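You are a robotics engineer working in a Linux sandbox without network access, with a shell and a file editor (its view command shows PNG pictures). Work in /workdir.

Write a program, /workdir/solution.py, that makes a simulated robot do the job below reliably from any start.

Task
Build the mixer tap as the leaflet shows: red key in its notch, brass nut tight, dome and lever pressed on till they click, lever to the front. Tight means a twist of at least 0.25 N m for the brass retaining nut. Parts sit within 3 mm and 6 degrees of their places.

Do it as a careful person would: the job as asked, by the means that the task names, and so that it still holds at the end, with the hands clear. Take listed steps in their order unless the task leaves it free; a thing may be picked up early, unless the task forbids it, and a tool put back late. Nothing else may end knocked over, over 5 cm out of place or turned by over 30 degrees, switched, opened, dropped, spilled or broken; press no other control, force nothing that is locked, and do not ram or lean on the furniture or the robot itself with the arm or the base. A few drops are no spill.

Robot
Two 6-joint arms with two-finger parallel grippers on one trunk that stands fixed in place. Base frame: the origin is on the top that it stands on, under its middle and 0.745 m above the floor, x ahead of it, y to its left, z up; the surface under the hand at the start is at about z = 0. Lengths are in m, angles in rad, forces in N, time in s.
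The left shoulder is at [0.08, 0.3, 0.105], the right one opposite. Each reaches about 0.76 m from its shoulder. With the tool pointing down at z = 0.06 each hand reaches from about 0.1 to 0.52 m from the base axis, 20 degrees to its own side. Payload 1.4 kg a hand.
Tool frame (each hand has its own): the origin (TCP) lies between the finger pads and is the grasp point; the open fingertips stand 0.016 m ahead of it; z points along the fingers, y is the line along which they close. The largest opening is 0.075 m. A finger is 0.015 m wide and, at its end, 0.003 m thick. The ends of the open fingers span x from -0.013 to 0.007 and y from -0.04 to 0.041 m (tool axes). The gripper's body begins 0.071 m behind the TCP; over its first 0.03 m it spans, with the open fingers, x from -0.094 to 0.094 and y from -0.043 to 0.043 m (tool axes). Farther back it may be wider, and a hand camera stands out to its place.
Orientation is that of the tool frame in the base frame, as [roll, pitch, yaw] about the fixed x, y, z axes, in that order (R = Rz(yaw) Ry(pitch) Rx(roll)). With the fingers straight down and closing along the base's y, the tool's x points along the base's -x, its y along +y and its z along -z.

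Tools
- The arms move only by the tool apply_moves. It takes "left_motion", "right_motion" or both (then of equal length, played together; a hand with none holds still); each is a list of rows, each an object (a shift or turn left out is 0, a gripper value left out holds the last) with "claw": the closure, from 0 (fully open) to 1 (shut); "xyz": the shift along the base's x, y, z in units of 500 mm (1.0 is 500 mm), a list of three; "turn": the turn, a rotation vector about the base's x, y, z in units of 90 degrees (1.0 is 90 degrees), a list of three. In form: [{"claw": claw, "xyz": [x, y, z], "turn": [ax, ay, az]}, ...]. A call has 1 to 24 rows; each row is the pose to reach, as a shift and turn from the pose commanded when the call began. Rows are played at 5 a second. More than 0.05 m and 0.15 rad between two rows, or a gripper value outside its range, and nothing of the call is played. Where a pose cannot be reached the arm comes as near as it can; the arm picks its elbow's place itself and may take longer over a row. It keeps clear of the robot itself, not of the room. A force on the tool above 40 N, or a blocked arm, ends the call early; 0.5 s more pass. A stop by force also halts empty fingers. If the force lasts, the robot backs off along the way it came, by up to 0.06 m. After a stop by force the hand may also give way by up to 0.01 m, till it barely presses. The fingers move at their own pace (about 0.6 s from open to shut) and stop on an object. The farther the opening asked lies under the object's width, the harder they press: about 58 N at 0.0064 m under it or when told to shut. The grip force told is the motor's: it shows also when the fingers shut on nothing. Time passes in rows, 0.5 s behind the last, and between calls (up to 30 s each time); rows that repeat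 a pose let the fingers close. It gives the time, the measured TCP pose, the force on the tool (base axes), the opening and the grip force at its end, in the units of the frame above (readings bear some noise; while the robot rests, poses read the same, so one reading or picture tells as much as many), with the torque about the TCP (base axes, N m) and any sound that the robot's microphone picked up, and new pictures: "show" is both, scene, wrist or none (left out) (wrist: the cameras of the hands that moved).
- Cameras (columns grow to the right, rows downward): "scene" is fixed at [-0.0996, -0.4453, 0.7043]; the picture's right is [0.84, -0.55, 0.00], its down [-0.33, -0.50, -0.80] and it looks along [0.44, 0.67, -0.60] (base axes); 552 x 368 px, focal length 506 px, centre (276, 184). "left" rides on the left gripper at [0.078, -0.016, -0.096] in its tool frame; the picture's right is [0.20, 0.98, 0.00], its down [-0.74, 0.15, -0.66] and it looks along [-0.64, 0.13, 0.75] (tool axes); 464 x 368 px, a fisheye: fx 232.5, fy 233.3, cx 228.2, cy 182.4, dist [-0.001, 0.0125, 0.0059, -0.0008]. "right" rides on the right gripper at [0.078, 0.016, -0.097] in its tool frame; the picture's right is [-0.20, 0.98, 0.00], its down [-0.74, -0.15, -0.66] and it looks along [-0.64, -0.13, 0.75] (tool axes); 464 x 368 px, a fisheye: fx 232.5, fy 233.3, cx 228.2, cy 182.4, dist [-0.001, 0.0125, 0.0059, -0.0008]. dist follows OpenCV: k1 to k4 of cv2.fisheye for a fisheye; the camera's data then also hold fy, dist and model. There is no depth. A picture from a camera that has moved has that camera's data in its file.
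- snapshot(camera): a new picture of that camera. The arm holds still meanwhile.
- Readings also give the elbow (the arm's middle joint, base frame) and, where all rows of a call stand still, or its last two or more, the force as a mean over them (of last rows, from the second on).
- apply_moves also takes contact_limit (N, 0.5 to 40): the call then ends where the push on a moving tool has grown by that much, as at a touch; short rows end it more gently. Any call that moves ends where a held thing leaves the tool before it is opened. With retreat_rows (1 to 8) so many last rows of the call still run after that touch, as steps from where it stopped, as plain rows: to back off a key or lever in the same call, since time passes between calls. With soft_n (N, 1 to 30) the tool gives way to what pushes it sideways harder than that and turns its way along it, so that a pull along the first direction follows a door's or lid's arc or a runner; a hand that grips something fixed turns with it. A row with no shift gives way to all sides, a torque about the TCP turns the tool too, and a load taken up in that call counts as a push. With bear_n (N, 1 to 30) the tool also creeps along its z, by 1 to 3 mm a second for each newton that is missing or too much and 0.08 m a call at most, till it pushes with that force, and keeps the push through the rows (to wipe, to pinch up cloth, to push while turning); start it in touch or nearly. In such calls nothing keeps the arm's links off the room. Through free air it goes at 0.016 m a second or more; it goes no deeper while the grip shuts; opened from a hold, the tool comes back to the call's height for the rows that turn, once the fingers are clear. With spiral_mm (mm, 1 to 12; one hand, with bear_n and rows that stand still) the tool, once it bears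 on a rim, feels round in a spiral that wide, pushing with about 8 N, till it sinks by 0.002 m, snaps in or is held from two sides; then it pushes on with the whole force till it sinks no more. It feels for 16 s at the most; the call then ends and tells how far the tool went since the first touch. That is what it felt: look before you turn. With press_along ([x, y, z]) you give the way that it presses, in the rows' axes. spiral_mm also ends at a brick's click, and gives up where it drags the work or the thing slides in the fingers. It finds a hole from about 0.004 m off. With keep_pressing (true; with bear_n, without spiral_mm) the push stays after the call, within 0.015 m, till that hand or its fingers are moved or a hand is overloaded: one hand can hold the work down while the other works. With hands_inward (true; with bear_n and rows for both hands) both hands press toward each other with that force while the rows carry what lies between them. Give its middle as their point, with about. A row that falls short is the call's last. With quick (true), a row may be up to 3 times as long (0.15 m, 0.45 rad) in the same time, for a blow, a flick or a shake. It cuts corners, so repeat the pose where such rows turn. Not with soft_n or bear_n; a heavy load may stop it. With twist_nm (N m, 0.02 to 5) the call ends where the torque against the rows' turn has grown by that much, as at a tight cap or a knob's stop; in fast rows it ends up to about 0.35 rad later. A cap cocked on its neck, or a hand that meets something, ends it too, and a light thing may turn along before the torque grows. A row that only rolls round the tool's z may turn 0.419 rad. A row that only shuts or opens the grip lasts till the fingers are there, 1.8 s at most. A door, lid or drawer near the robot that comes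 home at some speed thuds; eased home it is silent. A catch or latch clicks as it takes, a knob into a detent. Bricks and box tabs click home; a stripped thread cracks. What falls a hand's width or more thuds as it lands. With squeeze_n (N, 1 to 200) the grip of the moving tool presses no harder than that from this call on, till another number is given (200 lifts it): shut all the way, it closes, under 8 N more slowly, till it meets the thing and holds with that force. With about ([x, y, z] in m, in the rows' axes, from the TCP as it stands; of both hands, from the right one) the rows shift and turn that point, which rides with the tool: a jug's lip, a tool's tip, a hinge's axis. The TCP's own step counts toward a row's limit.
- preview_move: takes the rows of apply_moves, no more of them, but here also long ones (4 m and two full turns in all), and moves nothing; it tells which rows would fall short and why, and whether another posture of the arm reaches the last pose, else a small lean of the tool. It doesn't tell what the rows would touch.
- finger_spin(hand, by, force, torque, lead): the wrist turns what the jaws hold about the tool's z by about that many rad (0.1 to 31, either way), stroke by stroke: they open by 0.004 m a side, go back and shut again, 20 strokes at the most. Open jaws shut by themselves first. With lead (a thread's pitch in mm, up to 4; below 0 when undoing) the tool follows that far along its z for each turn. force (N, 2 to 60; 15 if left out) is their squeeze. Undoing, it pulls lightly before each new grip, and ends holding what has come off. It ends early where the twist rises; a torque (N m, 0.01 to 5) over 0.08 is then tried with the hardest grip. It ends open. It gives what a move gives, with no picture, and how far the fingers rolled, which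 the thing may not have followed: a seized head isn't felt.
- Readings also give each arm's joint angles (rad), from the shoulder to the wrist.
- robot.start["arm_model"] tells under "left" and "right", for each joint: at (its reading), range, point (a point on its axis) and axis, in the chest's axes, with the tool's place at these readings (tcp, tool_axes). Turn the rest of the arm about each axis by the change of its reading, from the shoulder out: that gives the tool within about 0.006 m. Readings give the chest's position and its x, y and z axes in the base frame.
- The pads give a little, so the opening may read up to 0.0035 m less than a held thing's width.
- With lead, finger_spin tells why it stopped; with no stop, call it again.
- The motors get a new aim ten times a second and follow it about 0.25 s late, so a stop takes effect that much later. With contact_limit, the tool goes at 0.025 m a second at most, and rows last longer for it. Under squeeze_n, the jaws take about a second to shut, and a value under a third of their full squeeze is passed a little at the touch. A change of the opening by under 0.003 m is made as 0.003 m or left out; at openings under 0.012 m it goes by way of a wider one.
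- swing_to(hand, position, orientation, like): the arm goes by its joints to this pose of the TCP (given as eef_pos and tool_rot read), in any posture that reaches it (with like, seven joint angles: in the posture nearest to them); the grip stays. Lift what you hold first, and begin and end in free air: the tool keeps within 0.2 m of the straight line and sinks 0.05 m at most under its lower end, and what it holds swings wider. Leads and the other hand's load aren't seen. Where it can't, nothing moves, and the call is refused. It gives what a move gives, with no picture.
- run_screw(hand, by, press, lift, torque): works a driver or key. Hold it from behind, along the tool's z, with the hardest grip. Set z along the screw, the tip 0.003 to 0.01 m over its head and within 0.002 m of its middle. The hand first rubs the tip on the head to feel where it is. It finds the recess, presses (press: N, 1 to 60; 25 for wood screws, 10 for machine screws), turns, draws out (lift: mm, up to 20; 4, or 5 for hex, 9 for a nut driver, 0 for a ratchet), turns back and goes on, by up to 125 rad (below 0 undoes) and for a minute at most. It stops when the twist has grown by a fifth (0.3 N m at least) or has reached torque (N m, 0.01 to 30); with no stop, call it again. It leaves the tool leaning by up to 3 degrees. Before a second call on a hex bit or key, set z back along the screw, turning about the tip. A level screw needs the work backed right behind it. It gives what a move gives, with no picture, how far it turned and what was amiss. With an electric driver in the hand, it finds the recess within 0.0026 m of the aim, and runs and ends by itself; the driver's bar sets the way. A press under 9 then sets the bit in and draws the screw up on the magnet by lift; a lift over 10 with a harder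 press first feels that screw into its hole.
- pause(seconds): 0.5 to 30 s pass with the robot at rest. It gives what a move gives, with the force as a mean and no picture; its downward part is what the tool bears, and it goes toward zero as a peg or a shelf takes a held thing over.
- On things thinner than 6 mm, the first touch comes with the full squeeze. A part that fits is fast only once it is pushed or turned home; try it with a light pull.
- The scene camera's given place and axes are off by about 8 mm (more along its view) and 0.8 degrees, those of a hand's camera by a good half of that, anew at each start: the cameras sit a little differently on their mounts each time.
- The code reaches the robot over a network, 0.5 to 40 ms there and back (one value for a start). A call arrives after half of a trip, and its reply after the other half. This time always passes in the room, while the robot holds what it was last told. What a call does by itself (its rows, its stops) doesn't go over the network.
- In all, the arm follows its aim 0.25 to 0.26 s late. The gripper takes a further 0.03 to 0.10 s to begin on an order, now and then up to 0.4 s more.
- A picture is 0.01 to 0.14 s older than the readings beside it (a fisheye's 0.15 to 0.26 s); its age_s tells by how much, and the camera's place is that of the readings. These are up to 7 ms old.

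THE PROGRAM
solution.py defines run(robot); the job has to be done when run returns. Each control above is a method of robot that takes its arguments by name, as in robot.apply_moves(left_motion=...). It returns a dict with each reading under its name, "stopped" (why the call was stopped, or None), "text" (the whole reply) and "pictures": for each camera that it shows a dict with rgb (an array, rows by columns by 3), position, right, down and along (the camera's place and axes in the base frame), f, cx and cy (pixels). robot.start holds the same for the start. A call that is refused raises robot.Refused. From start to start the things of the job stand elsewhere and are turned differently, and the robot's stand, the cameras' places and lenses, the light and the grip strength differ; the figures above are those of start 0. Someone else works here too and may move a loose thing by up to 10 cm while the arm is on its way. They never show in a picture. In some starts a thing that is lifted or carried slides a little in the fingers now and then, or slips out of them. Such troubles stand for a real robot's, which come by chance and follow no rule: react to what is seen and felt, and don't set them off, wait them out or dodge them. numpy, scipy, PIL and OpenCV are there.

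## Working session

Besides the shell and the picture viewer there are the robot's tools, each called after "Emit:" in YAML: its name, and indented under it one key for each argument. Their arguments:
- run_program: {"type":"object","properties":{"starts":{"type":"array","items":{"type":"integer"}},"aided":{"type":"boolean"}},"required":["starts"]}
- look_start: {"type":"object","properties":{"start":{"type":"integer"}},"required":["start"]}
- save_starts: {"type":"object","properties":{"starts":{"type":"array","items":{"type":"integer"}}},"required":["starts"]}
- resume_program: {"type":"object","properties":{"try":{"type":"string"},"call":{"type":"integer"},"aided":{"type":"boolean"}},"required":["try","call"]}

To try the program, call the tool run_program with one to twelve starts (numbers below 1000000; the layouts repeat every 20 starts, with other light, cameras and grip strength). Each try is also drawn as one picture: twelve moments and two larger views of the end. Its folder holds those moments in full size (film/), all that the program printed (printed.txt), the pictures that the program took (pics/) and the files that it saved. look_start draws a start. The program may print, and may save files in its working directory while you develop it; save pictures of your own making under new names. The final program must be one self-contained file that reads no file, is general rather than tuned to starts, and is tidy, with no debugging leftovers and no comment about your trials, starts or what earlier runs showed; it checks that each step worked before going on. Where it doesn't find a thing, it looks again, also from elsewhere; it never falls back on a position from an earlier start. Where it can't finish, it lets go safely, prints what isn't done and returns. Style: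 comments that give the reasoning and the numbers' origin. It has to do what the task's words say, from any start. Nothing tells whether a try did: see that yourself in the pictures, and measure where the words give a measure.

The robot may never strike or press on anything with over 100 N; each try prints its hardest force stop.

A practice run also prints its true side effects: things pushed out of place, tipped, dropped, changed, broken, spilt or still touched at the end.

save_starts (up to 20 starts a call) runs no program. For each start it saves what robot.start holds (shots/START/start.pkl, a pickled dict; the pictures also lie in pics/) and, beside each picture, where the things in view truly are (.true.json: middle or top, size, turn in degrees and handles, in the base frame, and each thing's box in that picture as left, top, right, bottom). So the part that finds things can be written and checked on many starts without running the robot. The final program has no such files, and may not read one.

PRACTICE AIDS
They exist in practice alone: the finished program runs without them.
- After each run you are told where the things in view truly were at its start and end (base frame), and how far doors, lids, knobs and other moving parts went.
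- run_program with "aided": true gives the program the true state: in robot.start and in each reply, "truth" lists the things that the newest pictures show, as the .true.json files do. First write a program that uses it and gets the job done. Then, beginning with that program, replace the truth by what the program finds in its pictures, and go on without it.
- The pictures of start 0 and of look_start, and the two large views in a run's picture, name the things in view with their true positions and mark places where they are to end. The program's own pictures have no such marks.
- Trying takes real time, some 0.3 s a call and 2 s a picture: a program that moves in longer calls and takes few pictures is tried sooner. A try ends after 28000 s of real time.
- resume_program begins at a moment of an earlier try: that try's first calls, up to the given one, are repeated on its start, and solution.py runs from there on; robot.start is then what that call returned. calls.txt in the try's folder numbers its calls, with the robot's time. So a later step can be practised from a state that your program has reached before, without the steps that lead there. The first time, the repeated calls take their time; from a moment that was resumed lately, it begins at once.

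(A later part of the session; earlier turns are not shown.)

```bash
cd /workdir; cat src/65_find.py src/70_plan.py
```

```text
# ---------------------------------------------------------------- what is where

def seat_of(part, yaw=0.0):
    """A part's pose on the tap when it is home. The tube's weight tips the spout within its play."""
    droop = shift(0, 0.6 * MM, 0.5 * MM) @ turn(0, 1.4 * DEG) if part is SPOUT else np.eye(4)
    return shift(z=part.seat) @ turn(2, yaw) @ droop


class Bench:
    """The poses of the board, the tap and the loose parts, and of the fitted parts on the tap."""

    def __init__(self):
        self.board = self.tap = None
        self.loose, self.fitted = {}, {}

    def tap_shape(self, but=None):
        return SLAB + BODY + [solid for part, seat in self.fitted.items() if part is not but for solid in placed(part.shape, seat)]

    def fixtures(self):
        return [(ROOM, np.eye(4)), (KIT, self.board)]

    def others(self, but):
        return [(part.shape, pose) for part, pose in self.loose.items() if part is not but]

    def things(self, but=None):
        return self.fixtures() + [(self.tap_shape(but), self.tap)] + self.others(but)

    def with_spout(self, yaw):
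        """The bench as it will be with the spout on the tap at this yaw."""
        later = copy.copy(self)
        later.fitted = {**self.fitted, SPOUT: seat_of(SPOUT, yaw)}
        return later

    def over_tap(self, pose):
        """Whether a pose is near the tap's axis, so that a part there is on the tap or above it."""
        return length((inverse(self.tap) @ pose)[:2, 3]) < 0.025

    def note(self, part, pose):
        """File a part's measured pose. It counts as loose unless it is square on the tap and far enough down."""
        self.loose.pop(part, None)
        self.fitted.pop(part, None)
        own = inverse(self.tap) @ pose
        square = self.over_tap(pose) and lean_of(own) < 6 * DEG and (part not in (CARTRIDGE, LEVER) or abs(yaw_of(own)) < 8 * DEG)
        # Spout and cartridge go home in one push; the others are screwed or pressed on from where they land.
        if square and part in (SPOUT, CARTRIDGE) and own[2, 3] < part.seat + 3.5 * MM:
            self.fitted[part] = seat_of(part, yaw_of(own) * (part is SPOUT))
        elif square and part not in (SPOUT, CARTRIDGE) and own[2, 3] < part.snug + 2 * MM:
            self.fitted[part] = shift(z=max(own[2, 3], part.seat))
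        else:
            self.loose[part] = pose

    def floor_at(self, points):
        """The height of the table, board, mat or slab under points (x, y)."""
        heights = np.zeros(np.shape(points)[:-1])
        for (block,), pose in ((BOARD, self.board), (MAT, self.board), (SLAB, self.tap)):
            own = (points - pose[:2, 3]) @ pose[:2, :2]
            inside = ((own > block.low[:2]) & (own < block.high[:2])).all(-1)
            heights[inside] = pose[2, 3] + block.high[2]
        return heights


# ---------------------------------------------------------------- searching the pictures

# Of a thing's contours about half show as edges, and under a quarter where it is not.
SEEN, PLAIN = 0.28, 0.39
CELL = 1.5 * MM     # about what a pixel covers in the survey's pictures
BALL = unit(np.array([corner for corner in itertools.product((-1.0, 0, 1), repeat=3) if any(corner)]))


def level_grid(centre, half, cell):
    """Points of a level rectangle, so many cells to either side of a centre."""
    steps = [np.arange(-count, count + 1) * cell for count in half]
    return centre + np.stack(np.broadcast_arrays(steps[0][:, None], steps[1], 0.0), -1)


def edge_field(view, grid):
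    """The edges that a view shows on a grid, as complex numbers: strength (0 to 1) and twice the direction."""
    pixels = view.project(grid)
    tones = sample(view.tones, pixels)
    slopes = (cv2.Sobel(tones, cv2.CV_32F, 0, 1) + 1j * cv2.Sobel(tones, cv2.CV_32F, 1, 0)) / 8
    field = (slopes ** 2).sum(-1) / ((np.abs(slopes) ** 2).sum(-1) + (0.035 * (tones[..., 0] + 25)) ** 2)
    shown = cv2.erode(view.shows(pixels).astype(np.uint8), np.ones((3, 3), np.uint8))
    real, imaginary = (cv2.GaussianBlur(-part * shown, (0, 0), 1) for part in (field.real, field.imag))
    return real + 1j * imaginary, shown


def votes(field, places, directions, reach):
    """How well a field's edges bear out contour points (cells from its middle), for each shift within reach."""
    windows = np.lib.stride_tricks.sliding_window_view(field, tuple(2 * np.array(reach) + 1))
    last = np.array(windows.shape[:2]) - 1
    cells = np.clip(np.rint(places + last / 2), 0, last).astype(int)
    weights = (unit(directions) @ [1, -1j]).astype(np.complex64) ** 2
    return np.tensordot(weights, windows[cells[:, 0], cells[:, 1]], 1).real / max(len(cells), 1)


def find_plate(views, block, height, yaws):
    """The pose of a block that lies flat somewhere in front of the robot, from the edges of its top."""
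    centre, cell, reach = np.array([0.34, 0, height]), 2 * CELL, (70, 130)
    middle, half = (block.high + block.low) / 2, (block.high - block.low) / 2
    extent = np.abs(carry(turn(2, yaws), np.array([half, half * [1, -1, 1]])))[..., :2].max((0, 1))
    fields, shown = zip(*(edge_field(view, level_grid(centre, reach + np.ceil(extent / cell), cell)) for view in views))
    field = np.sum(fields, 0) / (np.sum(shown, 0, np.float32) + 1)
    points, directions = block.contours(None, 0.01)
    top = points[:, 2] == block.high[2]
    scores = np.array([votes(field, carry(spin, points[top] - middle)[:, :2] / cell, carry(spin, directions[top])[:, :2], reach)
                       for spin in turn(2, yaws)])
    k, i, j = np.unravel_index(scores.argmax(), scores.shape)
    return pose_of(level_grid(centre, reach, cell)[i, j]) @ turn(2, yaws[k]) @ shift(-middle[0], -middle[1], -block.high[2])


def fit_tap(bench, views, guess):
    return fit_shape(best_views(views, guess[:3, 3])[:4], bench.tap_shape(SPOUT), guess, [3 * MM, 3 * MM, MM, 0, 0, DEG])


def find_tap(bench, views):
    """The tap's pose, and how much of it shows. Of the slab's two long sides, the body stands at the back."""
    slab = SLAB[0]
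    plate = find_plate(views, slab, RIM_Z + slab.high[2], np.arange(0, 180, 1.5) * DEG)
    guesses = [plate, plate @ shift(y=slab.low[1] + slab.high[1]) @ turn(2, np.pi)]
    return max((fit_tap(bench, views, guess) for guess in guesses), key=lambda fit: fit[1])


def fit_spout(bench, views):
    """The fitted spout's pose on the tap, and how much of its tube shows there. It may have swung round."""
    def fit(yaw):
        pose, support = fit_shape(views, SPOUT.limb, bench.tap @ seat_of(SPOUT, yaw), [0.3 * MM, 0.3 * MM, MM, 0.7 * DEG, 0, 3 * DEG],
                                  [(bench.tap_shape(SPOUT), bench.tap)])
        return seat_of(SPOUT, yaw_of(inverse(bench.tap) @ pose)), support

    last = yaw_of(bench.fitted[SPOUT])
    near = fit(last)
    return near if near[1] > PLAIN else max(map(fit, last + np.arange(-90, 91, 6) * DEG), key=lambda entry: entry[1])


def best_views(views, point, things=()):
    """The views in the order of how well they show a point: near, steep and unhidden ones first."""
    def rank(view):
        away = view.eye - point
        sight = point + np.linspace(0.03, 0.25, 23)[:, None] * unit(away)
        return length(away) ** 2 / max(away[2], MM) + 2 * (not view.shows(view.project(point))) + 2 * (clearance(things, sight, 0.01) < 0)

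    return sorted(views, key=rank)


@functools.lru_cache(None)
def outline_from(part, direction):
    return seen_contours(part.shape, 0.3 * unit(np.array(direction, float)) + 0.02 * UP, 4 * MM)


class Search:
    """Looks for a part in a set of views, by the edges that these show on the level of its middle."""

    CENTRE, HALF = np.array([0.35, 0, 0]), (300, 560)

    def __init__(self, bench, views, part):
        self.bench, self.views, self.part = bench, views, part
        self.tap = [(bench.tap_shape(part), bench.tap)]
        self.level = BOARD_Z + part.bulk[:, 2].mean()
        self.grid = level_grid(self.CENTRE + self.level * UP, self.HALF, CELL)

    def cells(self, view, points):
        """Where the view's rays through points meet the level, in cells from the grid's middle."""
        rays = points - view.eye
        return (view.eye + rays * (self.level - view.eye[2]) / rays[..., 2:] - self.CENTRE)[..., :2] / CELL

    def fields(self):
        """Each view's edges and where it shows the level, without those of the other loose parts."""
        fields = {}
        for view in self.views:
            field, shown = edge_field(view, self.grid)
            for other, pose in self.bench.loose.items():
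                for centre, radius in zip(carry(pose, other.bulk[:, :3]), other.bulk[:, 3]) if other is not self.part else ():
                    rim = self.cells(view, centre + radius * BALL) + self.HALF
                    cv2.fillConvexPoly(shown, cv2.convexHull(np.clip(rim[:, ::-1], -1e4, 1e4).astype(np.int32)), 0)
            fields[view] = field * shown, shown
        return fields

    def spots(self):
        """The places on the floor within reach where most views show more edges than round about."""
        bench, grid, spots = self.bench, self.grid[::3, ::3], []
        maps = [np.ma.array(cv2.GaussianBlur(np.abs(field) ** 2, (0, 0), 6)[::3, ::3],
                            mask=(shown[::3, ::3] == 0) | (length(grid - view.eye) > 0.6)) for view, (field, shown) in self.fields.items()]
        busy = np.ma.median(np.ma.array(maps), 0).filled(0).astype(np.float32)
        busy -= 0.5 * cv2.GaussianBlur(busy, (0, 0), 10)
        busy[(length(np.abs(grid[..., :2]) - (0.06, 0.3)) > 0.55) | (grid[..., 0] < 0.1)] = -1
        busy[clearance([(ROOM, shift()), (LEAFLET, bench.board)], grid[..., None, :], 0.005) < 0] = -1
        for _ in range(170):
            spots.append(grid[np.unravel_index(busy.argmax(), busy.shape)][:2])
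            busy[np.abs(grid[..., :2] - spots[-1]).max(-1) < 0.022] = -1
        return np.column_stack([spots, bench.floor_at(np.array(spots))])

    def best_near(self, poses, reach):
        """Of these poses, each shifted on the level within reach, the one that the edges bear out best."""
        scores = np.zeros((len(poses), 2 * reach + 1, 2 * reach + 1))
        # The three best views decide; the next two settle ties.
        for weight, view in zip((1, 1, 1, 0.5, 0.5), best_views(self.views, poses[0, :3, 3] + 0.02 * UP, self.tap)):
            for score, pose, eye in zip(scores, poses, carry(inverse(poses), view.eye)):
                points, directions = outline_from(self.part, tuple(np.rint(4 * unit(eye - 0.02 * UP)).astype(int)))
                ends = self.cells(view, carry(pose, np.array([points, points + MM * directions])))
                score += weight * votes(self.fields[view][0], ends[0], ends[1] - ends[0], (reach, reach))
        k, i, j = np.unravel_index(scores.argmax(), scores.shape)
        return scores.max(), shift((i - reach) * CELL, (j - reach) * CELL) @ poses[k]

    def guesses(self, stance):
        """The likeliest poses of the part in a stance on the floor."""
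        part, poses = self.part, []
        # Yaws so close together that the part's far end moves by under 12 mm.
        yaws = np.linspace(0, 2 * np.pi, int(length(part.bulk[:, :2]).max() / (2 * MM)) + 1, endpoint=False)
        found = [self.best_near(pose_of(spot) @ turn(2, yaws) @ stance, 15) for spot in self.spots]
        for _, pose in sorted(found, key=lambda entry: -entry[0]):
            new = all(length(gap(pose, other) * [1, 1, 1, 0.02, 0.02, 0.02 * part.keyed]) > 0.008 for other in poses)
            if len(poses) < 5 and new and part_room(part, pose, [(BODY, self.bench.tap)]) > -0.012:
                poses.append(pose)
        return poses

    def verify(self, guess, tilt=0.0):
        """How much of the part shows in the pose that fits best near a guess, and that pose."""
        part = self.part
        views = best_views(self.views, guess[:3, 3] + 0.02 * UP, self.tap)[:3]
        tilt = max(tilt, 3 * DEG * (part is SPOUT or lean_of(guess) > 2 * DEG))
        doubt = [3 * MM, 3 * MM, (3 if tilt else 1.5) * MM, tilt, tilt, 2 * DEG * bool(part.limb)]
        pose, _ = fit_shape(views, part.shape, guess, doubt, self.tap)
        # Each view may be off by itself. A lone limb is no proof: one bar looks like another.
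        shown = [np.mean([fit_shape([view], shape, pose, [1.5 * MM] * 3 + [0] * 3, self.tap)[1] for view in views])
                 for shape in [part.shape] + [part.core] * bool(part.limb)]
        return np.prod(shown) ** (1 / len(shown)), pose

    def findings(self, last):
        """Lists of what verify gives: where the part was last, then in the places that are less and less likely."""
        bench, part = self.bench, self.part
        if last is not None:
            yield [self.verify(last)]
        if last is not None and bench.over_tap(last):
            spin = turn(2, yaw_of(inverse(bench.tap) @ last))
            yield [self.verify(bench.tap @ shift(z=height) @ spin, tilt) for tilt in (DEG, 6 * DEG)
                   for height in np.arange(part.seat, part.entry + 7 * MM, 7 * MM)]
        for stance in part.stances:
            yield [self.verify(guess) for guess in self.guesses(stance)]

    def best(self, last):
        """How much of the part shows where it most likely is, and its pose there."""
        best = (0.0, last)
        for found in self.findings(last):
            best = max(found + [best], key=lambda entry: entry[0])
            if best[0] > PLAIN:
                break
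        return best


def key_direction(views, pose):
    """The cartridge's pose, turned till its key lies where the views show red; and how red that is (0 to 1)."""
    poses = pose @ turn(2, np.arange(0, 360, 5) * DEG)
    places = np.array([(0, -20.5, 27), (0, -19.5, 32)]) * MM
    redness = []
    for view in best_views(views, carry(pose, places[0]))[:6]:
        grey, red, yellow = np.moveaxis(view.tones, -1, 0)
        # More red than green, and no more green than blue: brass and the board are out.
        tint = cv2.GaussianBlur(np.clip(np.minimum(red, 1.5 * red - yellow) / (grey + 25) - 0.1, 0, 1), (0, 0), 1)
        fitted = fit_shape([view], CARTRIDGE.shape[-1:], pose, [1.5 * MM] * 3 + [0] * 3)[0] @ inverse(pose) @ poses
        eyes = unit(carry(inverse(poses), view.eye) - places[0])
        facing = np.column_stack([eyes[:, 1] < 0.1, (eyes[:, 1] < 0.35) & (eyes[:, 2] > 0)])
        pixels = view.project(carry(fitted, places))
        redness.append((sample(tint, pixels) * view.shows(pixels) * facing).max(1))
    redness = np.sum(redness, 0)
    return redness.max(), poses[redness.argmax()]


# ---------------------------------------------------------------- choosing grasps

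PAD = np.array([3, 0, 9]) * MM      # tool axes; where the pads bear
PAD_OVER_TIP = 8.5 * MM             # over the fingers' lowest corner, at any lean that is used
COMPASS = np.arange(0, 360, 7.5) * DEG
HEADINGS, LEANS = (grid.ravel() for grid in np.meshgrid(COMPASS, np.arange(8, 45, 4) * DEG))
LIFT = 0.05         # the hand comes straight down on a loose part from this height
HOVER = 0.025       # and brings a part to this height over its entry
TUBE_GAPE = 0.055

Move = collections.namedtuple("Move", "cost hand grasp place")
NO_MOVE = Move(np.inf, None, None, None)


def fingers_at(height, heading, lean):
    """Tool poses with the pads on the z axis and the fingertips at a height."""
    return shift(z=height + PAD_OVER_TIP) @ leaning(heading, lean) @ shift(*-PAD)


def grasps(part):
    """Tool poses in the part's axes."""
    return fingers_at(part.tip, HEADINGS, LEANS)


def load_of(part, held):
    """The balls that cover a part, for its pose in the tool's axes."""
    return np.column_stack([carry(held, part.bulk[:, :3]), part.bulk[:, 3]])


def tightness(room):
    return np.where(room > 2 * MM, (5 * MM / np.maximum(room, MM)) ** 3, np.inf)


def lean_costs():
    """At a lean of about 16 degrees the wrist is right over the work."""
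    return ((LEANS - 16 * DEG) / (16 * DEG)) ** 2


@functools.lru_cache(None)
def own_costs(part):
    """The cost of each grasp wherever the part is."""
    costs = lean_costs()
    if part is CARTRIDGE:
        costs[np.abs(np.sin(2 * HEADINGS)) > 0.01] = np.inf
    if part.limb:
        for opening in (part.width, (part.width + part.gape) / 2, part.gape):
            balls = hand_balls(opening)
            tools = shift(z=np.linspace(0, LIFT, 6))[:, None] @ grasps(part)
            room = (distance_to(part.limb, carry(tools, balls[:, :3])) - balls[:, 3]).min((0, -1))
            costs += tightness(room) / 3
    return costs


def strain(hand, *tools):
    """How awkward it is to reach all of these tool poses; infinite out of reach."""
    joints = joints_for(hand.foot, inverse(hand.base) @ np.array(tools)) - hand.offsets
    room = joint_room(joints, STRETCHED).min(0)
    # The farther out the arm is stretched, the less is known of its sag.
    reach = length(tools[0][..., :2, 3] - hand.foot[:2])
    cost = (0.12 / np.maximum(room, 0.01)) ** 2 + (np.maximum(reach - 0.3, 0) / 0.15) ** 2 + (joints[0, ..., 4] / 0.6) ** 2
    return np.where(room > JOINT_MARGIN, cost, np.inf)


def reach_costs(hand, pose, tools, lift, opening, things):
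    """The cost of coming down along a pose's z to tool poses that are given in its axes."""
    tools = pose @ shift(z=np.linspace(0, lift, 4))[:, None] @ tools
    costs = strain(hand, tools[0], tools[-1])
    within = np.isfinite(costs)
    if within.any():
        costs[within] += tightness(clearance(things, *arm_balls(hand, hand.joints_to_reach(tools[:, within]), opening)).min(0))
    return costs


def part_room(part, poses, things):
    return clearance(things, carry(poses, part.bulk[:, :3]), part.bulk[:, 3])


def lift_for(bench, part):
    """How far a loose part has to go up to be free: farther if it hangs on the tap."""
    pose = bench.loose[part]
    return max(LIFT, (bench.tap[2, 3] + part.entry + HOVER - pose[2, 3]) * bench.over_tap(pose))


def pick_costs(hands, bench, part):
    """For each hand and grasp, the cost of taking a loose part."""
    return own_costs(part) + [reach_costs(hand, bench.loose[part], grasps(part), lift_for(bench, part), part.gape,
                                          bench.things(part)) for hand in hands]


def swivel_room(bench, start, ends):
    """The cost of what the tube comes near to as the spout swivels from one yaw to others."""
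    ways = bench.tap @ shift(z=SPOUT.seat) @ turn(2, np.linspace(start, ends, 20))
    return tightness(part_room(SPOUT, ways, bench.fixtures()).min(0) / 4)


def fitting_costs(hand, bench, part, tools):
    """For grasps that go round the compass, the cost of putting the part on the tap, and the part's yaw there."""
    costs = reach_costs(hand, bench.tap @ shift(z=part.seat), tools, part.entry - part.seat + HOVER, part.gape, bench.things(part))
    yaws = wrap(COMPASS)
    # The spout can go on askew and be swivelled to the front then.
    extra = 1.5 + np.abs(yaws) + swivel_room(bench, 0, yaws) if part is SPOUT else np.full(len(yaws), np.inf if part.keyed else 0)
    extra[0] = 0
    table = np.array([np.roll(costs.reshape(-1, len(yaws)), -k, 1).ravel() + more for k, more in enumerate(extra)])
    return table.min(0), yaws[table.argmin(0)]


@functools.lru_cache(None)
def tube_grasps():
    """Tool poses in the spout's axes that take its tube from above, and what each costs."""
    tools, costs = [], []
    along = np.abs(np.sin(HEADINGS)) > np.cos(16 * DEG)
    for out, roll in itertools.product((0.095, 0.125, 0.15), np.arange(-30, 31, 15) * DEG):
        tools.append(shift(0, -out, 0.0178 + 0.414 * out) @ turn(1, roll) @ fingers_at(-0.014, HEADINGS[along], LEANS[along]))
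        costs.append(lean_costs()[along] + (np.cos(HEADINGS[along]) / 0.25) ** 2 + (roll / 0.35) ** 2 + (0.15 - out) / 0.04)
    return np.vstack(tools), np.concatenate(costs)


def swivel_costs(hand, bench, yaws):
    """For each grasp of the tube, the cost of leading it through these yaws."""
    tools, costs = tube_grasps()
    return costs + np.max([reach_costs(hand, bench.tap @ shift(z=SPOUT.seat) @ turn(2, yaw), tools, LIFT, TUBE_GAPE,
                                       bench.things(SPOUT)) for yaw in yaws], 0)


def spare_places(bench, part):
    """Poses on level ground, clear of all else, at which a part can wait."""
    spots = level_grid(np.array([0.31, 0, 0]), (5, 14), 0.03).reshape(-1, 3)
    poses = (pose_of(spots)[:, None] @ turn(2, COMPASS[::4]) @ part.stances[0]).reshape(-1, 4, 4)
    under = carry(poses, part.bulk[:, :3])[:, :, None] + (part.bulk[:, 3, None, None] + 0.012) * BALL
    floors = bench.floor_at(under[..., :2]).reshape(len(poses), -1)
    poses = (shift(z=floors[:, 0]) @ poses)[np.ptp(floors, axis=1) == 0]
    standing = [(ROOM[1:], shift()), (RESTS + LEAFLET, bench.board), (bench.tap_shape(part)[1:], bench.tap)] + bench.others(part)
    return poses[part_room(part, poses, standing) > 0.015]


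def best_few(hands, tools, costs):
    """For each hand that has any: its cheapest grasps and their costs."""
    picked = [(hand, np.argsort(own)[:min(40, np.isfinite(own).sum())], own) for hand, own in zip(hands, costs)]
    return [(hand, tools[some], own[some]) for hand, some, own in picked if len(some)]


def relay(hands, bench, part, carriers, limit=np.inf):
    """The best move of a part to a spare place from which it can go on to the tap, if one costs less than a limit.

    carriers lists hands with the grasps that they may bring it with, and their costs so far.
    """
    things, places = bench.things(part), spare_places(bench, part)
    takers = best_few(hands, grasps(part), [own_costs(part) + fitting_costs(hand, bench, part, grasps(part))[0] for hand in hands])
    if not (carriers and takers):
        return NO_MOVE
    # Reach alone bounds a place's cost from below; clearance is checked for the best only.
    bounds = sum(np.min([(costs + strain(hand, places[:, None] @ tools)).min(1) for hand, tools, costs in leg], 0)
                 for leg in (carriers, takers))
    best = NO_MOVE
    for index in np.argsort(bounds)[:60]:
        if bounds[index] >= min(best.cost - 0.3, limit):
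            break
        there, onward = ([costs + reach_costs(hand, places[index], tools, LIFT, part.gape, things) for hand, tools, costs in leg]
                         for leg in (carriers, takers))
        for (hand, tools, _), costs in zip(carriers, there):
            total = costs.min() + np.concatenate(onward).min()
            if total < min(best.cost, limit):
                best = Move(total, hand, tools[costs.argmin()], places[index])
    return best


def plan(hands, bench, part, detour):
    """The best next move of a loose part: onto the tap, or to a place on its way.

    A stop on the way lets the other hand take over, or the same hand take it
    from another side. It costs detour more, for each pick is a risk.
    """
    tools, picks = grasps(part), pick_costs(hands, bench, part)
    costs = picks + [fitting_costs(hand, bench, part, tools)[0] for hand in hands]
    side, k = np.unravel_index(costs.argmin(), costs.shape)
    if costs.min() > detour + picks.min():
        move = relay(hands, bench, part, best_few(hands, tools, picks), costs.min() - detour)
        if move.hand is not None:
            return move
    if not np.isfinite(costs.min()):
        raise Setback("no hand can bring the %s to the tap" % part.name)
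    return Move(costs.min(), hands[side], tools[k], None)
```

```bash
cd /workdir; cat src/80_steps.py; sed -n 1,230p src/90_job.py
```

```text
# ---------------------------------------------------------------- a part in the hand

STEP = 3 * MM       # of a descent; two steps that make no way load the soft arm with about 3 N


class Grip:
    """A part in a hand; held is its pose in the tool's axes."""

    def __init__(self, rig, hand, part, held):
        self.rig, self.hand, self.part, self.held = rig, hand, part, held
        self.known = True       # whether the last look bore out that pose

    def pose(self):
        return self.rig.tool(self.hand) @ self.held

    def height(self, base):
        return (inverse(base) @ self.pose())[2, 3]

    def tool_for(self, pose):
        return pose @ inverse(self.held)

    def holds(self):
        return abs(self.rig.opening(self.hand) - self.part.width) < 3 * MM

    def heading(self):
        """The way the fingers point, in the part's axes."""
        return np.arctan2(-self.held[1, 0], self.held[1, 1])

    def square(self):
        """Allow for the jaws, which centre and square the part as they shut."""
        axis = self.held[:3, 2]
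        self.held = moved(self.held, np.r_[0, -self.held[1, 3], 0, np.cross(axis, unit(axis * [1, 0, 1]))])
        if self.part is CARTRIDGE:
            self.held = self.held @ turn(2, wrap(4 * self.heading()) / 4)

    def see(self, view):
        """Measure how the part lies in the fingers; it may have slid since the last look."""
        if not self.holds():
            raise Setback("the %s is not between the fingers" % self.part.name)

        def fit(guess, slack):
            # The pads fix it across the jaws. It can slide between them, and pivot about the line through them.
            doubt = [slack * MM, 0.3 * MM, slack * MM, 0.3 * DEG, 1.3 * slack * DEG, (1 + slack) * DEG * bool(self.part.limb)]
            return fit_shape([view], self.part.shape, guess, doubt, rider=lambda view: view.tool, heading=self.heading())

        # A wider search must fit clearly better to be believed.
        held, support = fit(self.held, 1)
        for guesses, needed, enough in (([self.held], 0.04, 1), (self.slips(), 0.06, 0.5)):
            if support < enough:
                other = max((fit(guess, 3) for guess in guesses), key=lambda entry: entry[1])
                held, support = other if other[1] > support + needed else (held, support)
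        trace("held", gap(self.held, held), support)
        self.known = support > PLAIN - 0.05
        if self.known:
            self.held = held

    def slips(self):
        """Poses that the part may have slipped to: pivoted about the pads, and lower."""
        pivots = shift(*PAD) @ turn(1, np.arange(-32, 33, 8) * DEG) @ shift(*-PAD)
        return (pivots[:, None] @ self.held @ shift(z=[0, -7 * MM])).reshape(-1, 4, 4)

    def lower(self, base, until):
        """Go down a pose's z axis to a height. False if the part comes to rest before."""
        stalls = 0
        while self.height(base) > until:
            before = self.height(base)
            self.rig.glide(self.hand, self.tool_for(base @ shift(z=before - STEP)))
            stalls = stalls + 1 if before - self.height(base) < STEP / 4 else 0
            trace("lower", gap(np.eye(4), inverse(base) @ self.pose()), self.rig.force(self.hand))
            if stalls == 2:
                return False
        return True

    def centred(self, base, play=0.0):
        """The base, shifted sideways till it lies within some play of the part."""
        off = (inverse(base) @ self.pose())[:2, 3]
        return base @ shift(*off * max(0, 1 - play / (length(off) + 1e-9)))

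    def feel_about(self, base):
        """Dab the part on the edge that it hangs on, at the likeliest spots first. True when it drops in.

        Sliding it would not do: the arm is too soft to overcome the friction.
        """
        ledge = self.height(base)
        spots = np.stack(np.meshgrid(*[np.arange(-5, 5.1, 0.25) * MM] * 2), -1).reshape(-1, 2)
        # The camera judges worst along its line of sight.
        chance = np.exp(-0.5 * ((spots @ turn(2, self.heading())[:2, :2] / [2 * MM, 1.2 * MM]) ** 2).sum(1))
        for _ in range(40):
            here = (inverse(base) @ self.pose())[:3, 3]
            chance *= 1 - 0.7 * np.exp(-0.5 * (length(spots - here[:2]) / (0.7 * MM)) ** 2)
            spot = np.r_[spots[chance.argmax()], here[2]]
            # The lift also takes up what the command lies below the part.
            way = np.array([here, spot, spot, spot, spot]) + np.outer([3, 3, 3, 1.2, 0], STEP * UP)
            self.rig.follow(self.hand, self.tool_for(base @ pose_of(way)))
            trace("dab", gap(np.eye(4), inverse(base) @ self.pose()), self.rig.force(self.hand), spot[:2] / MM)
            if self.height(base) < ledge - 2 * MM:
                return True
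        return False

    def slide_in(self, base):
        """Lower the part till it is past every edge; returns where its way turned out to be."""
        for _ in range(4):
            if self.lower(base, self.part.snug):
                return base
            if not self.feel_about(base):
                break
            base = self.centred(base)
        raise Setback("the %s hangs on an edge, %.0f mm over its seat"
                      % (self.part.name, (self.height(base) - self.part.seat) / MM))

    def press(self, base, most):
        """Push with a growing force till the part clicks, or goes no farther under the most force (N)."""
        rig, force, stalls, step = self.rig, 0.0, 0, MM
        # The pads slide at about 25 N, so the hand may go on when the part does not.
        while stalls < 3 and not rig.clicked and self.height(base) > self.part.seat - 5 * MM:
            before = self.height(base)
            goal = self.centred(base, MM) @ shift(z=before - step)
            # At about 30 N the command is so far ahead that the robot takes the arm for blocked.
            free = rig.bear(self.hand, self.tool_for(goal), self.pose()[:3, 3], force=-force * base[:3, 2])
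            trace("press", gap(np.eye(4), inverse(base) @ self.pose()), rig.force(self.hand), force)
            if not free:
                break
            if rig.force(self.hand) @ base[:3, 2] >= most or force >= most:
                stalls, step = stalls + (before - self.height(base) < MM), 0
            elif before - self.height(base) < MM:
                force, step = force + 2.5, MM
            else:
                step = 2 * MM
        rig.ease(self.hand)


# ---------------------------------------------------------------- the job

PITCH = 1.5 * MM    # of the nut's thread, which takes four turns
THREAD_START = -4 * MM
TIGHT = 0.55        # N m as read: the 0.25 asked for, the wrist's friction, and a margin
SWIVELS = np.array([90, 50, 25]) * DEG
STRAIGHT = 1.2 * DEG    # at the spout's middle that is under 2 mm


class Job:
    """The steps of the leaflet, each checked before the next."""

    def __init__(self, robot):
        self.rig, self.bench, self.grip = Rig(robot), Bench(), None
        self.done = []          # the parts that are home and fast
        self.turned = 0.0       # how far the nut has gone along its thread

    # ------------------------------------------------------------ finding things

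    def begin(self):
        """Look round, learn the arms' and cameras' errors from these pictures, and find everything."""
        rig = self.rig
        views = survey(rig, rig.hands, UNKNOWN)
        views += [rig.view_of(hand, rig.robot.start) for hand in rig.hands]
        for hand in rig.hands:
            hand.find_mount([view for view in views if view.hand is hand])
        calibrate(rig.hands, views)
        self.locate(views)

    def free_hands(self):
        return [hand for hand in self.rig.hands if self.grip is None or self.grip.hand is not hand]

    def look_at(self, point, views):
        """Add a picture of a point from a new side to the views. False if there is none to be had."""
        things = UNKNOWN + ([] if self.bench.tap is None else self.bench.things())
        view = look_from_elsewhere(self.rig, self.free_hands(), point, views, things)
        views += [view] * (view is not None)
        return view is not None

    def locate(self, views):
        """Find the board, the tap and every part that is neither in a hand nor done with."""
        bench = self.bench
        parts = [part for part in PARTS if part not in self.done and (self.grip is None or self.grip.part is not part)]
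        last = {part: bench.tap @ bench.fitted.pop(part) if part in bench.fitted else bench.loose.pop(part, None) for part in parts}
        try:
            self.locate_tap(views)
            # What is plainly still in its place comes first, so that nothing else is taken for it.
            unmoved = [part for part in parts if last[part] is not None and Search(bench, views, part).verify(last[part])[0] > PLAIN]
            for part in sorted(parts, key=lambda part: part not in unmoved):
                bench.note(part, self.find(part, views, last[part]))
        finally:
            bench.loose.update({part: pose for part, pose in last.items()
                                if pose is not None and part not in bench.loose and part not in bench.fitted})

    def locate_tap(self, views):
        bench = self.bench
        if bench.tap is not None:
            pose, support = fit_tap(bench, views, bench.tap)
            if support > PLAIN:
                bench.tap = pose
                return
        for _ in range(4):
            pose, support = find_tap(bench, views)
            trace("tap", gap(np.eye(4), pose), support)
            if support > PLAIN or not self.look_at(pose[:3, 3] - 0.05 * UP, views):
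                break
        if support < SEEN:
            raise Setback("the tap is nowhere to be seen")
        bench.board, bench.tap = find_plate(views, BOARD[0], BOARD_Z, np.arange(-10, 10.1, 0.5) * DEG), pose

    def find(self, part, views, last):
        """A part's pose. Where the views leave a doubt about it, or about the cartridge's key, more are taken."""
        for looks_left in range(4, -1, -1):
            support, pose = Search(self.bench, views, part).best(last)
            red = 1.0
            if part is CARTRIDGE and support > SEEN:
                red, pose = key_direction(views, pose)
            trace("find " + part.name, gap(np.eye(4), pose), support, red)
            # Without a lead, any place within reach is worth a look.
            point = carry(pose, 0.025 * UP) if support > SEEN else self.rig.rng.uniform((0.2, -0.45, 0), (0.45, 0.45, 0))
            if support > PLAIN and red > 0.35 or not looks_left or not self.look_at(point, views):
                break
        if support < SEEN or red < 0.1:
            raise Setback("the %s cannot be made out" % part.name)
        return pose

    # ------------------------------------------------------------ measuring from close by

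    def see_loose(self, part, views, doubt):
        tilt = 1.5 * DEG * (part in (SPOUT, CARTRIDGE) or lean_of(self.bench.loose[part]) > DEG)
        pose, support = fit_shape(views, part.shape, self.bench.loose[part],
                                  [doubt, doubt, 0.7 * doubt, tilt, tilt, 2.5 * DEG * part.keyed],
                                  [(self.bench.tap_shape(part), self.bench.tap)] * self.bench.over_tap(self.bench.loose[part]).item())
        trace("see " + part.name, gap(self.bench.loose[part], pose), support)
        if support < SEEN:
            raise Setback("the %s is not where it was" % part.name)
        self.bench.loose[part] = pose
        return pose

    def see_tap(self, view, doubt, hiding=(), but=None):
        bench = self.bench
        pose, support = fit_shape([view], bench.tap_shape(but), bench.tap, [doubt] * 3 + [0.3 * DEG, 0.3 * DEG, 0.5 * DEG], hiding)
        trace("see tap", gap(bench.tap, pose), support)
        if support < PLAIN:
            raise Setback("the tap is not where it was")
        bench.tap = pose

    def inspect(self, part, hand):
        """Measure how a part sits on the tap, from a hand that is over it. Returns its pose there."""
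        bench, view = self.bench, self.rig.look(hand)
        guess = bench.fitted[part]
        self.see_tap(view, 2 * MM, [(part.shape, bench.tap @ guess)], but=part)
        pose, support = fit_shape([view], part.shape, bench.tap @ guess,
                                  [0.5 * MM, 0.5 * MM, 3 * MM, 0.7 * DEG, 0.7 * DEG, 3 * DEG * part.keyed],
                                  [(bench.tap_shape(part), bench.tap)])
        trace("on tap " + part.name, gap(np.eye(4), inverse(bench.tap) @ pose), support)
        if support > SEEN:
            bench.note(part, pose)
        if support < SEEN or part not in bench.fitted:
            self.done = [other for other in self.done if other is not part]
            raise Setback("the %s does not sit as it should" % part.name)
        return inverse(bench.tap) @ pose

    # ------------------------------------------------------------ carrying

    def go_to(self, hand, tool):
        """Take a hand and its load to a pose, with the other hand out of the way."""
        things = self.bench.things()
        retire(self.rig, self.rig.other(hand), things)
        load = None if self.grip is None else load_of(self.grip.part, self.grip.held)
        self.rig.travel(hand, hand.joints_to_reach(tool), things, load)

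    def take(self, part, hand, grasp):
        rig, bench = self.rig, self.bench
        lift = lift_for(bench, part)
        rig.jaws(hand, part.gape)
        self.go_to(hand, bench.loose[part] @ shift(z=LIFT) @ grasp)
        views = []
        for doubt, height in ((4 * MM, 0.4 * LIFT), (2 * MM, 0), (1.5 * MM, 0)):
            views.append(rig.look(hand))
            pose = self.see_loose(part, views[-2:], doubt)
            rig.settle(hand, pose @ shift(z=height) @ grasp, within=1.2 * MM)
        grip = Grip(rig, hand, part, inverse(rig.tool(hand)) @ pose)
        rig.jaws(hand, 0)
        if not grip.holds():
            raise Setback("the jaws shut to %.0f mm on the %s" % (rig.opening(hand) / MM, part.name))
        grip.square()
        self.grip = grip
        del bench.loose[part]
        rig.glide(hand, grip.tool_for(pose @ shift(z=lift)), step=0.008 if bench.over_tap(pose) else 0.025)
        grip.see(rig.look(hand))

    def let_go(self, rise_by):
        """Open the jaws and draw the hand straight off."""
        grip, self.grip = self.grip, None
        self.rig.jaws(grip.hand, grip.part.gape)
        rise(self.rig, grip.hand, rise_by)

    def set_down(self, later=None):
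        """Put the part in the hand on the spare place that suits its next move, on the bench as it will be later."""
        rig, grip = self.rig, self.grip
        place = relay(rig.hands, later or self.bench, grip.part, [(grip.hand, inverse(grip.held)[None], np.zeros(1))]).place
        if place is None:
            raise Setback("there is no place to put the %s down" % grip.part.name)
        self.go_to(grip.hand, grip.tool_for(place @ shift(z=LIFT)))
        grip.see(rig.look(grip.hand))
        rig.settle(grip.hand, grip.tool_for(place @ shift(z=0.01)), within=1.5 * MM)
        grip.lower(place, -0.012)
        rig.ease(grip.hand)
        self.bench.loose[grip.part] = grip.centred(place)
        self.let_go(LIFT)

    def put_on(self, yaw):
        """Bring the part in the hand over the tap, slide it on and press it."""
        rig, bench, grip = self.rig, self.bench, self.grip
        part, hand = grip.part, grip.hand

        def over(height):
            return grip.tool_for(bench.tap @ turn(2, yaw) @ shift(z=part.entry + height))

        self.go_to(hand, over(HOVER))
        for doubt, height in ((3 * MM, 0.012), (1.5 * MM, 0.005), (MM, 0.005)):
            view = rig.look(hand)
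            grip.see(view)
            if not grip.known:
                raise Setback("the %s has slipped in the fingers" % part.name)
            self.see_tap(view, doubt, [(part.shape, grip.pose())])
            rig.settle(hand, over(height))
        base = grip.slide_in(bench.tap @ turn(2, yaw))
        if part is SPOUT:
            grip.lower(base, part.seat)
        mark("in", self, base)
        rig.clicked = False
        grip.press(base, part.push)
        bench.fitted[part] = shift(z=THREAD_START) if part is NUT else seat_of(part, yaw)
        self.let_go(part.entry + HOVER - max(grip.height(base), part.seat))
        self.inspect(part, hand)

    # ------------------------------------------------------------ working on the tap

    def best_reach(self, costs_of):
        """The hand and the index at which costs_of(hand) is least."""
        costs = np.array([costs_of(hand) for hand in self.rig.hands])
        side, *index = np.unravel_index(costs.argmin(), costs.shape)
        if not np.isfinite(costs.min()):
            raise Setback("no hand can get at the tap")
        return (self.rig.hands[side], *index)

    def press_from_above(self, part):
        """Press a part home with the fingertips, which cannot slide off as the pads may."""
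        rig, bench = self.rig, self.bench
        opening, height = part.crown
        tools, now = fingers_at(height, HEADINGS, LEANS), bench.fitted[part]
        # The fingertips are meant to touch, so the part counts as lower than it is.
        things = bench.fixtures() + [(placed(part.shape, shift(z=-0.006) @ now), bench.tap)]
        hand, k = self.best_reach(lambda hand: lean_costs() + reach_costs(hand, bench.tap @ now, tools, 0.035, opening, things))
        rig.jaws(hand, opening)
        grip = Grip(rig, hand, part, inverse(tools[k]))
        self.go_to(hand, bench.tap @ now @ shift(z=0.035) @ tools[k])
        for doubt, lift in ((3 * MM, 0.024), (1.5 * MM, 0.008)):
            self.see_tap(rig.look(hand), doubt)
            rig.settle(hand, bench.tap @ shift(z=now[2, 3] + lift) @ tools[k])
        grip.lower(bench.tap, part.seat - 0.003)
        grip.press(bench.tap, 33)
        rise(rig, hand, 0.035)
        rig.jaws(hand, part.gape)
        self.inspect(part, hand)
```

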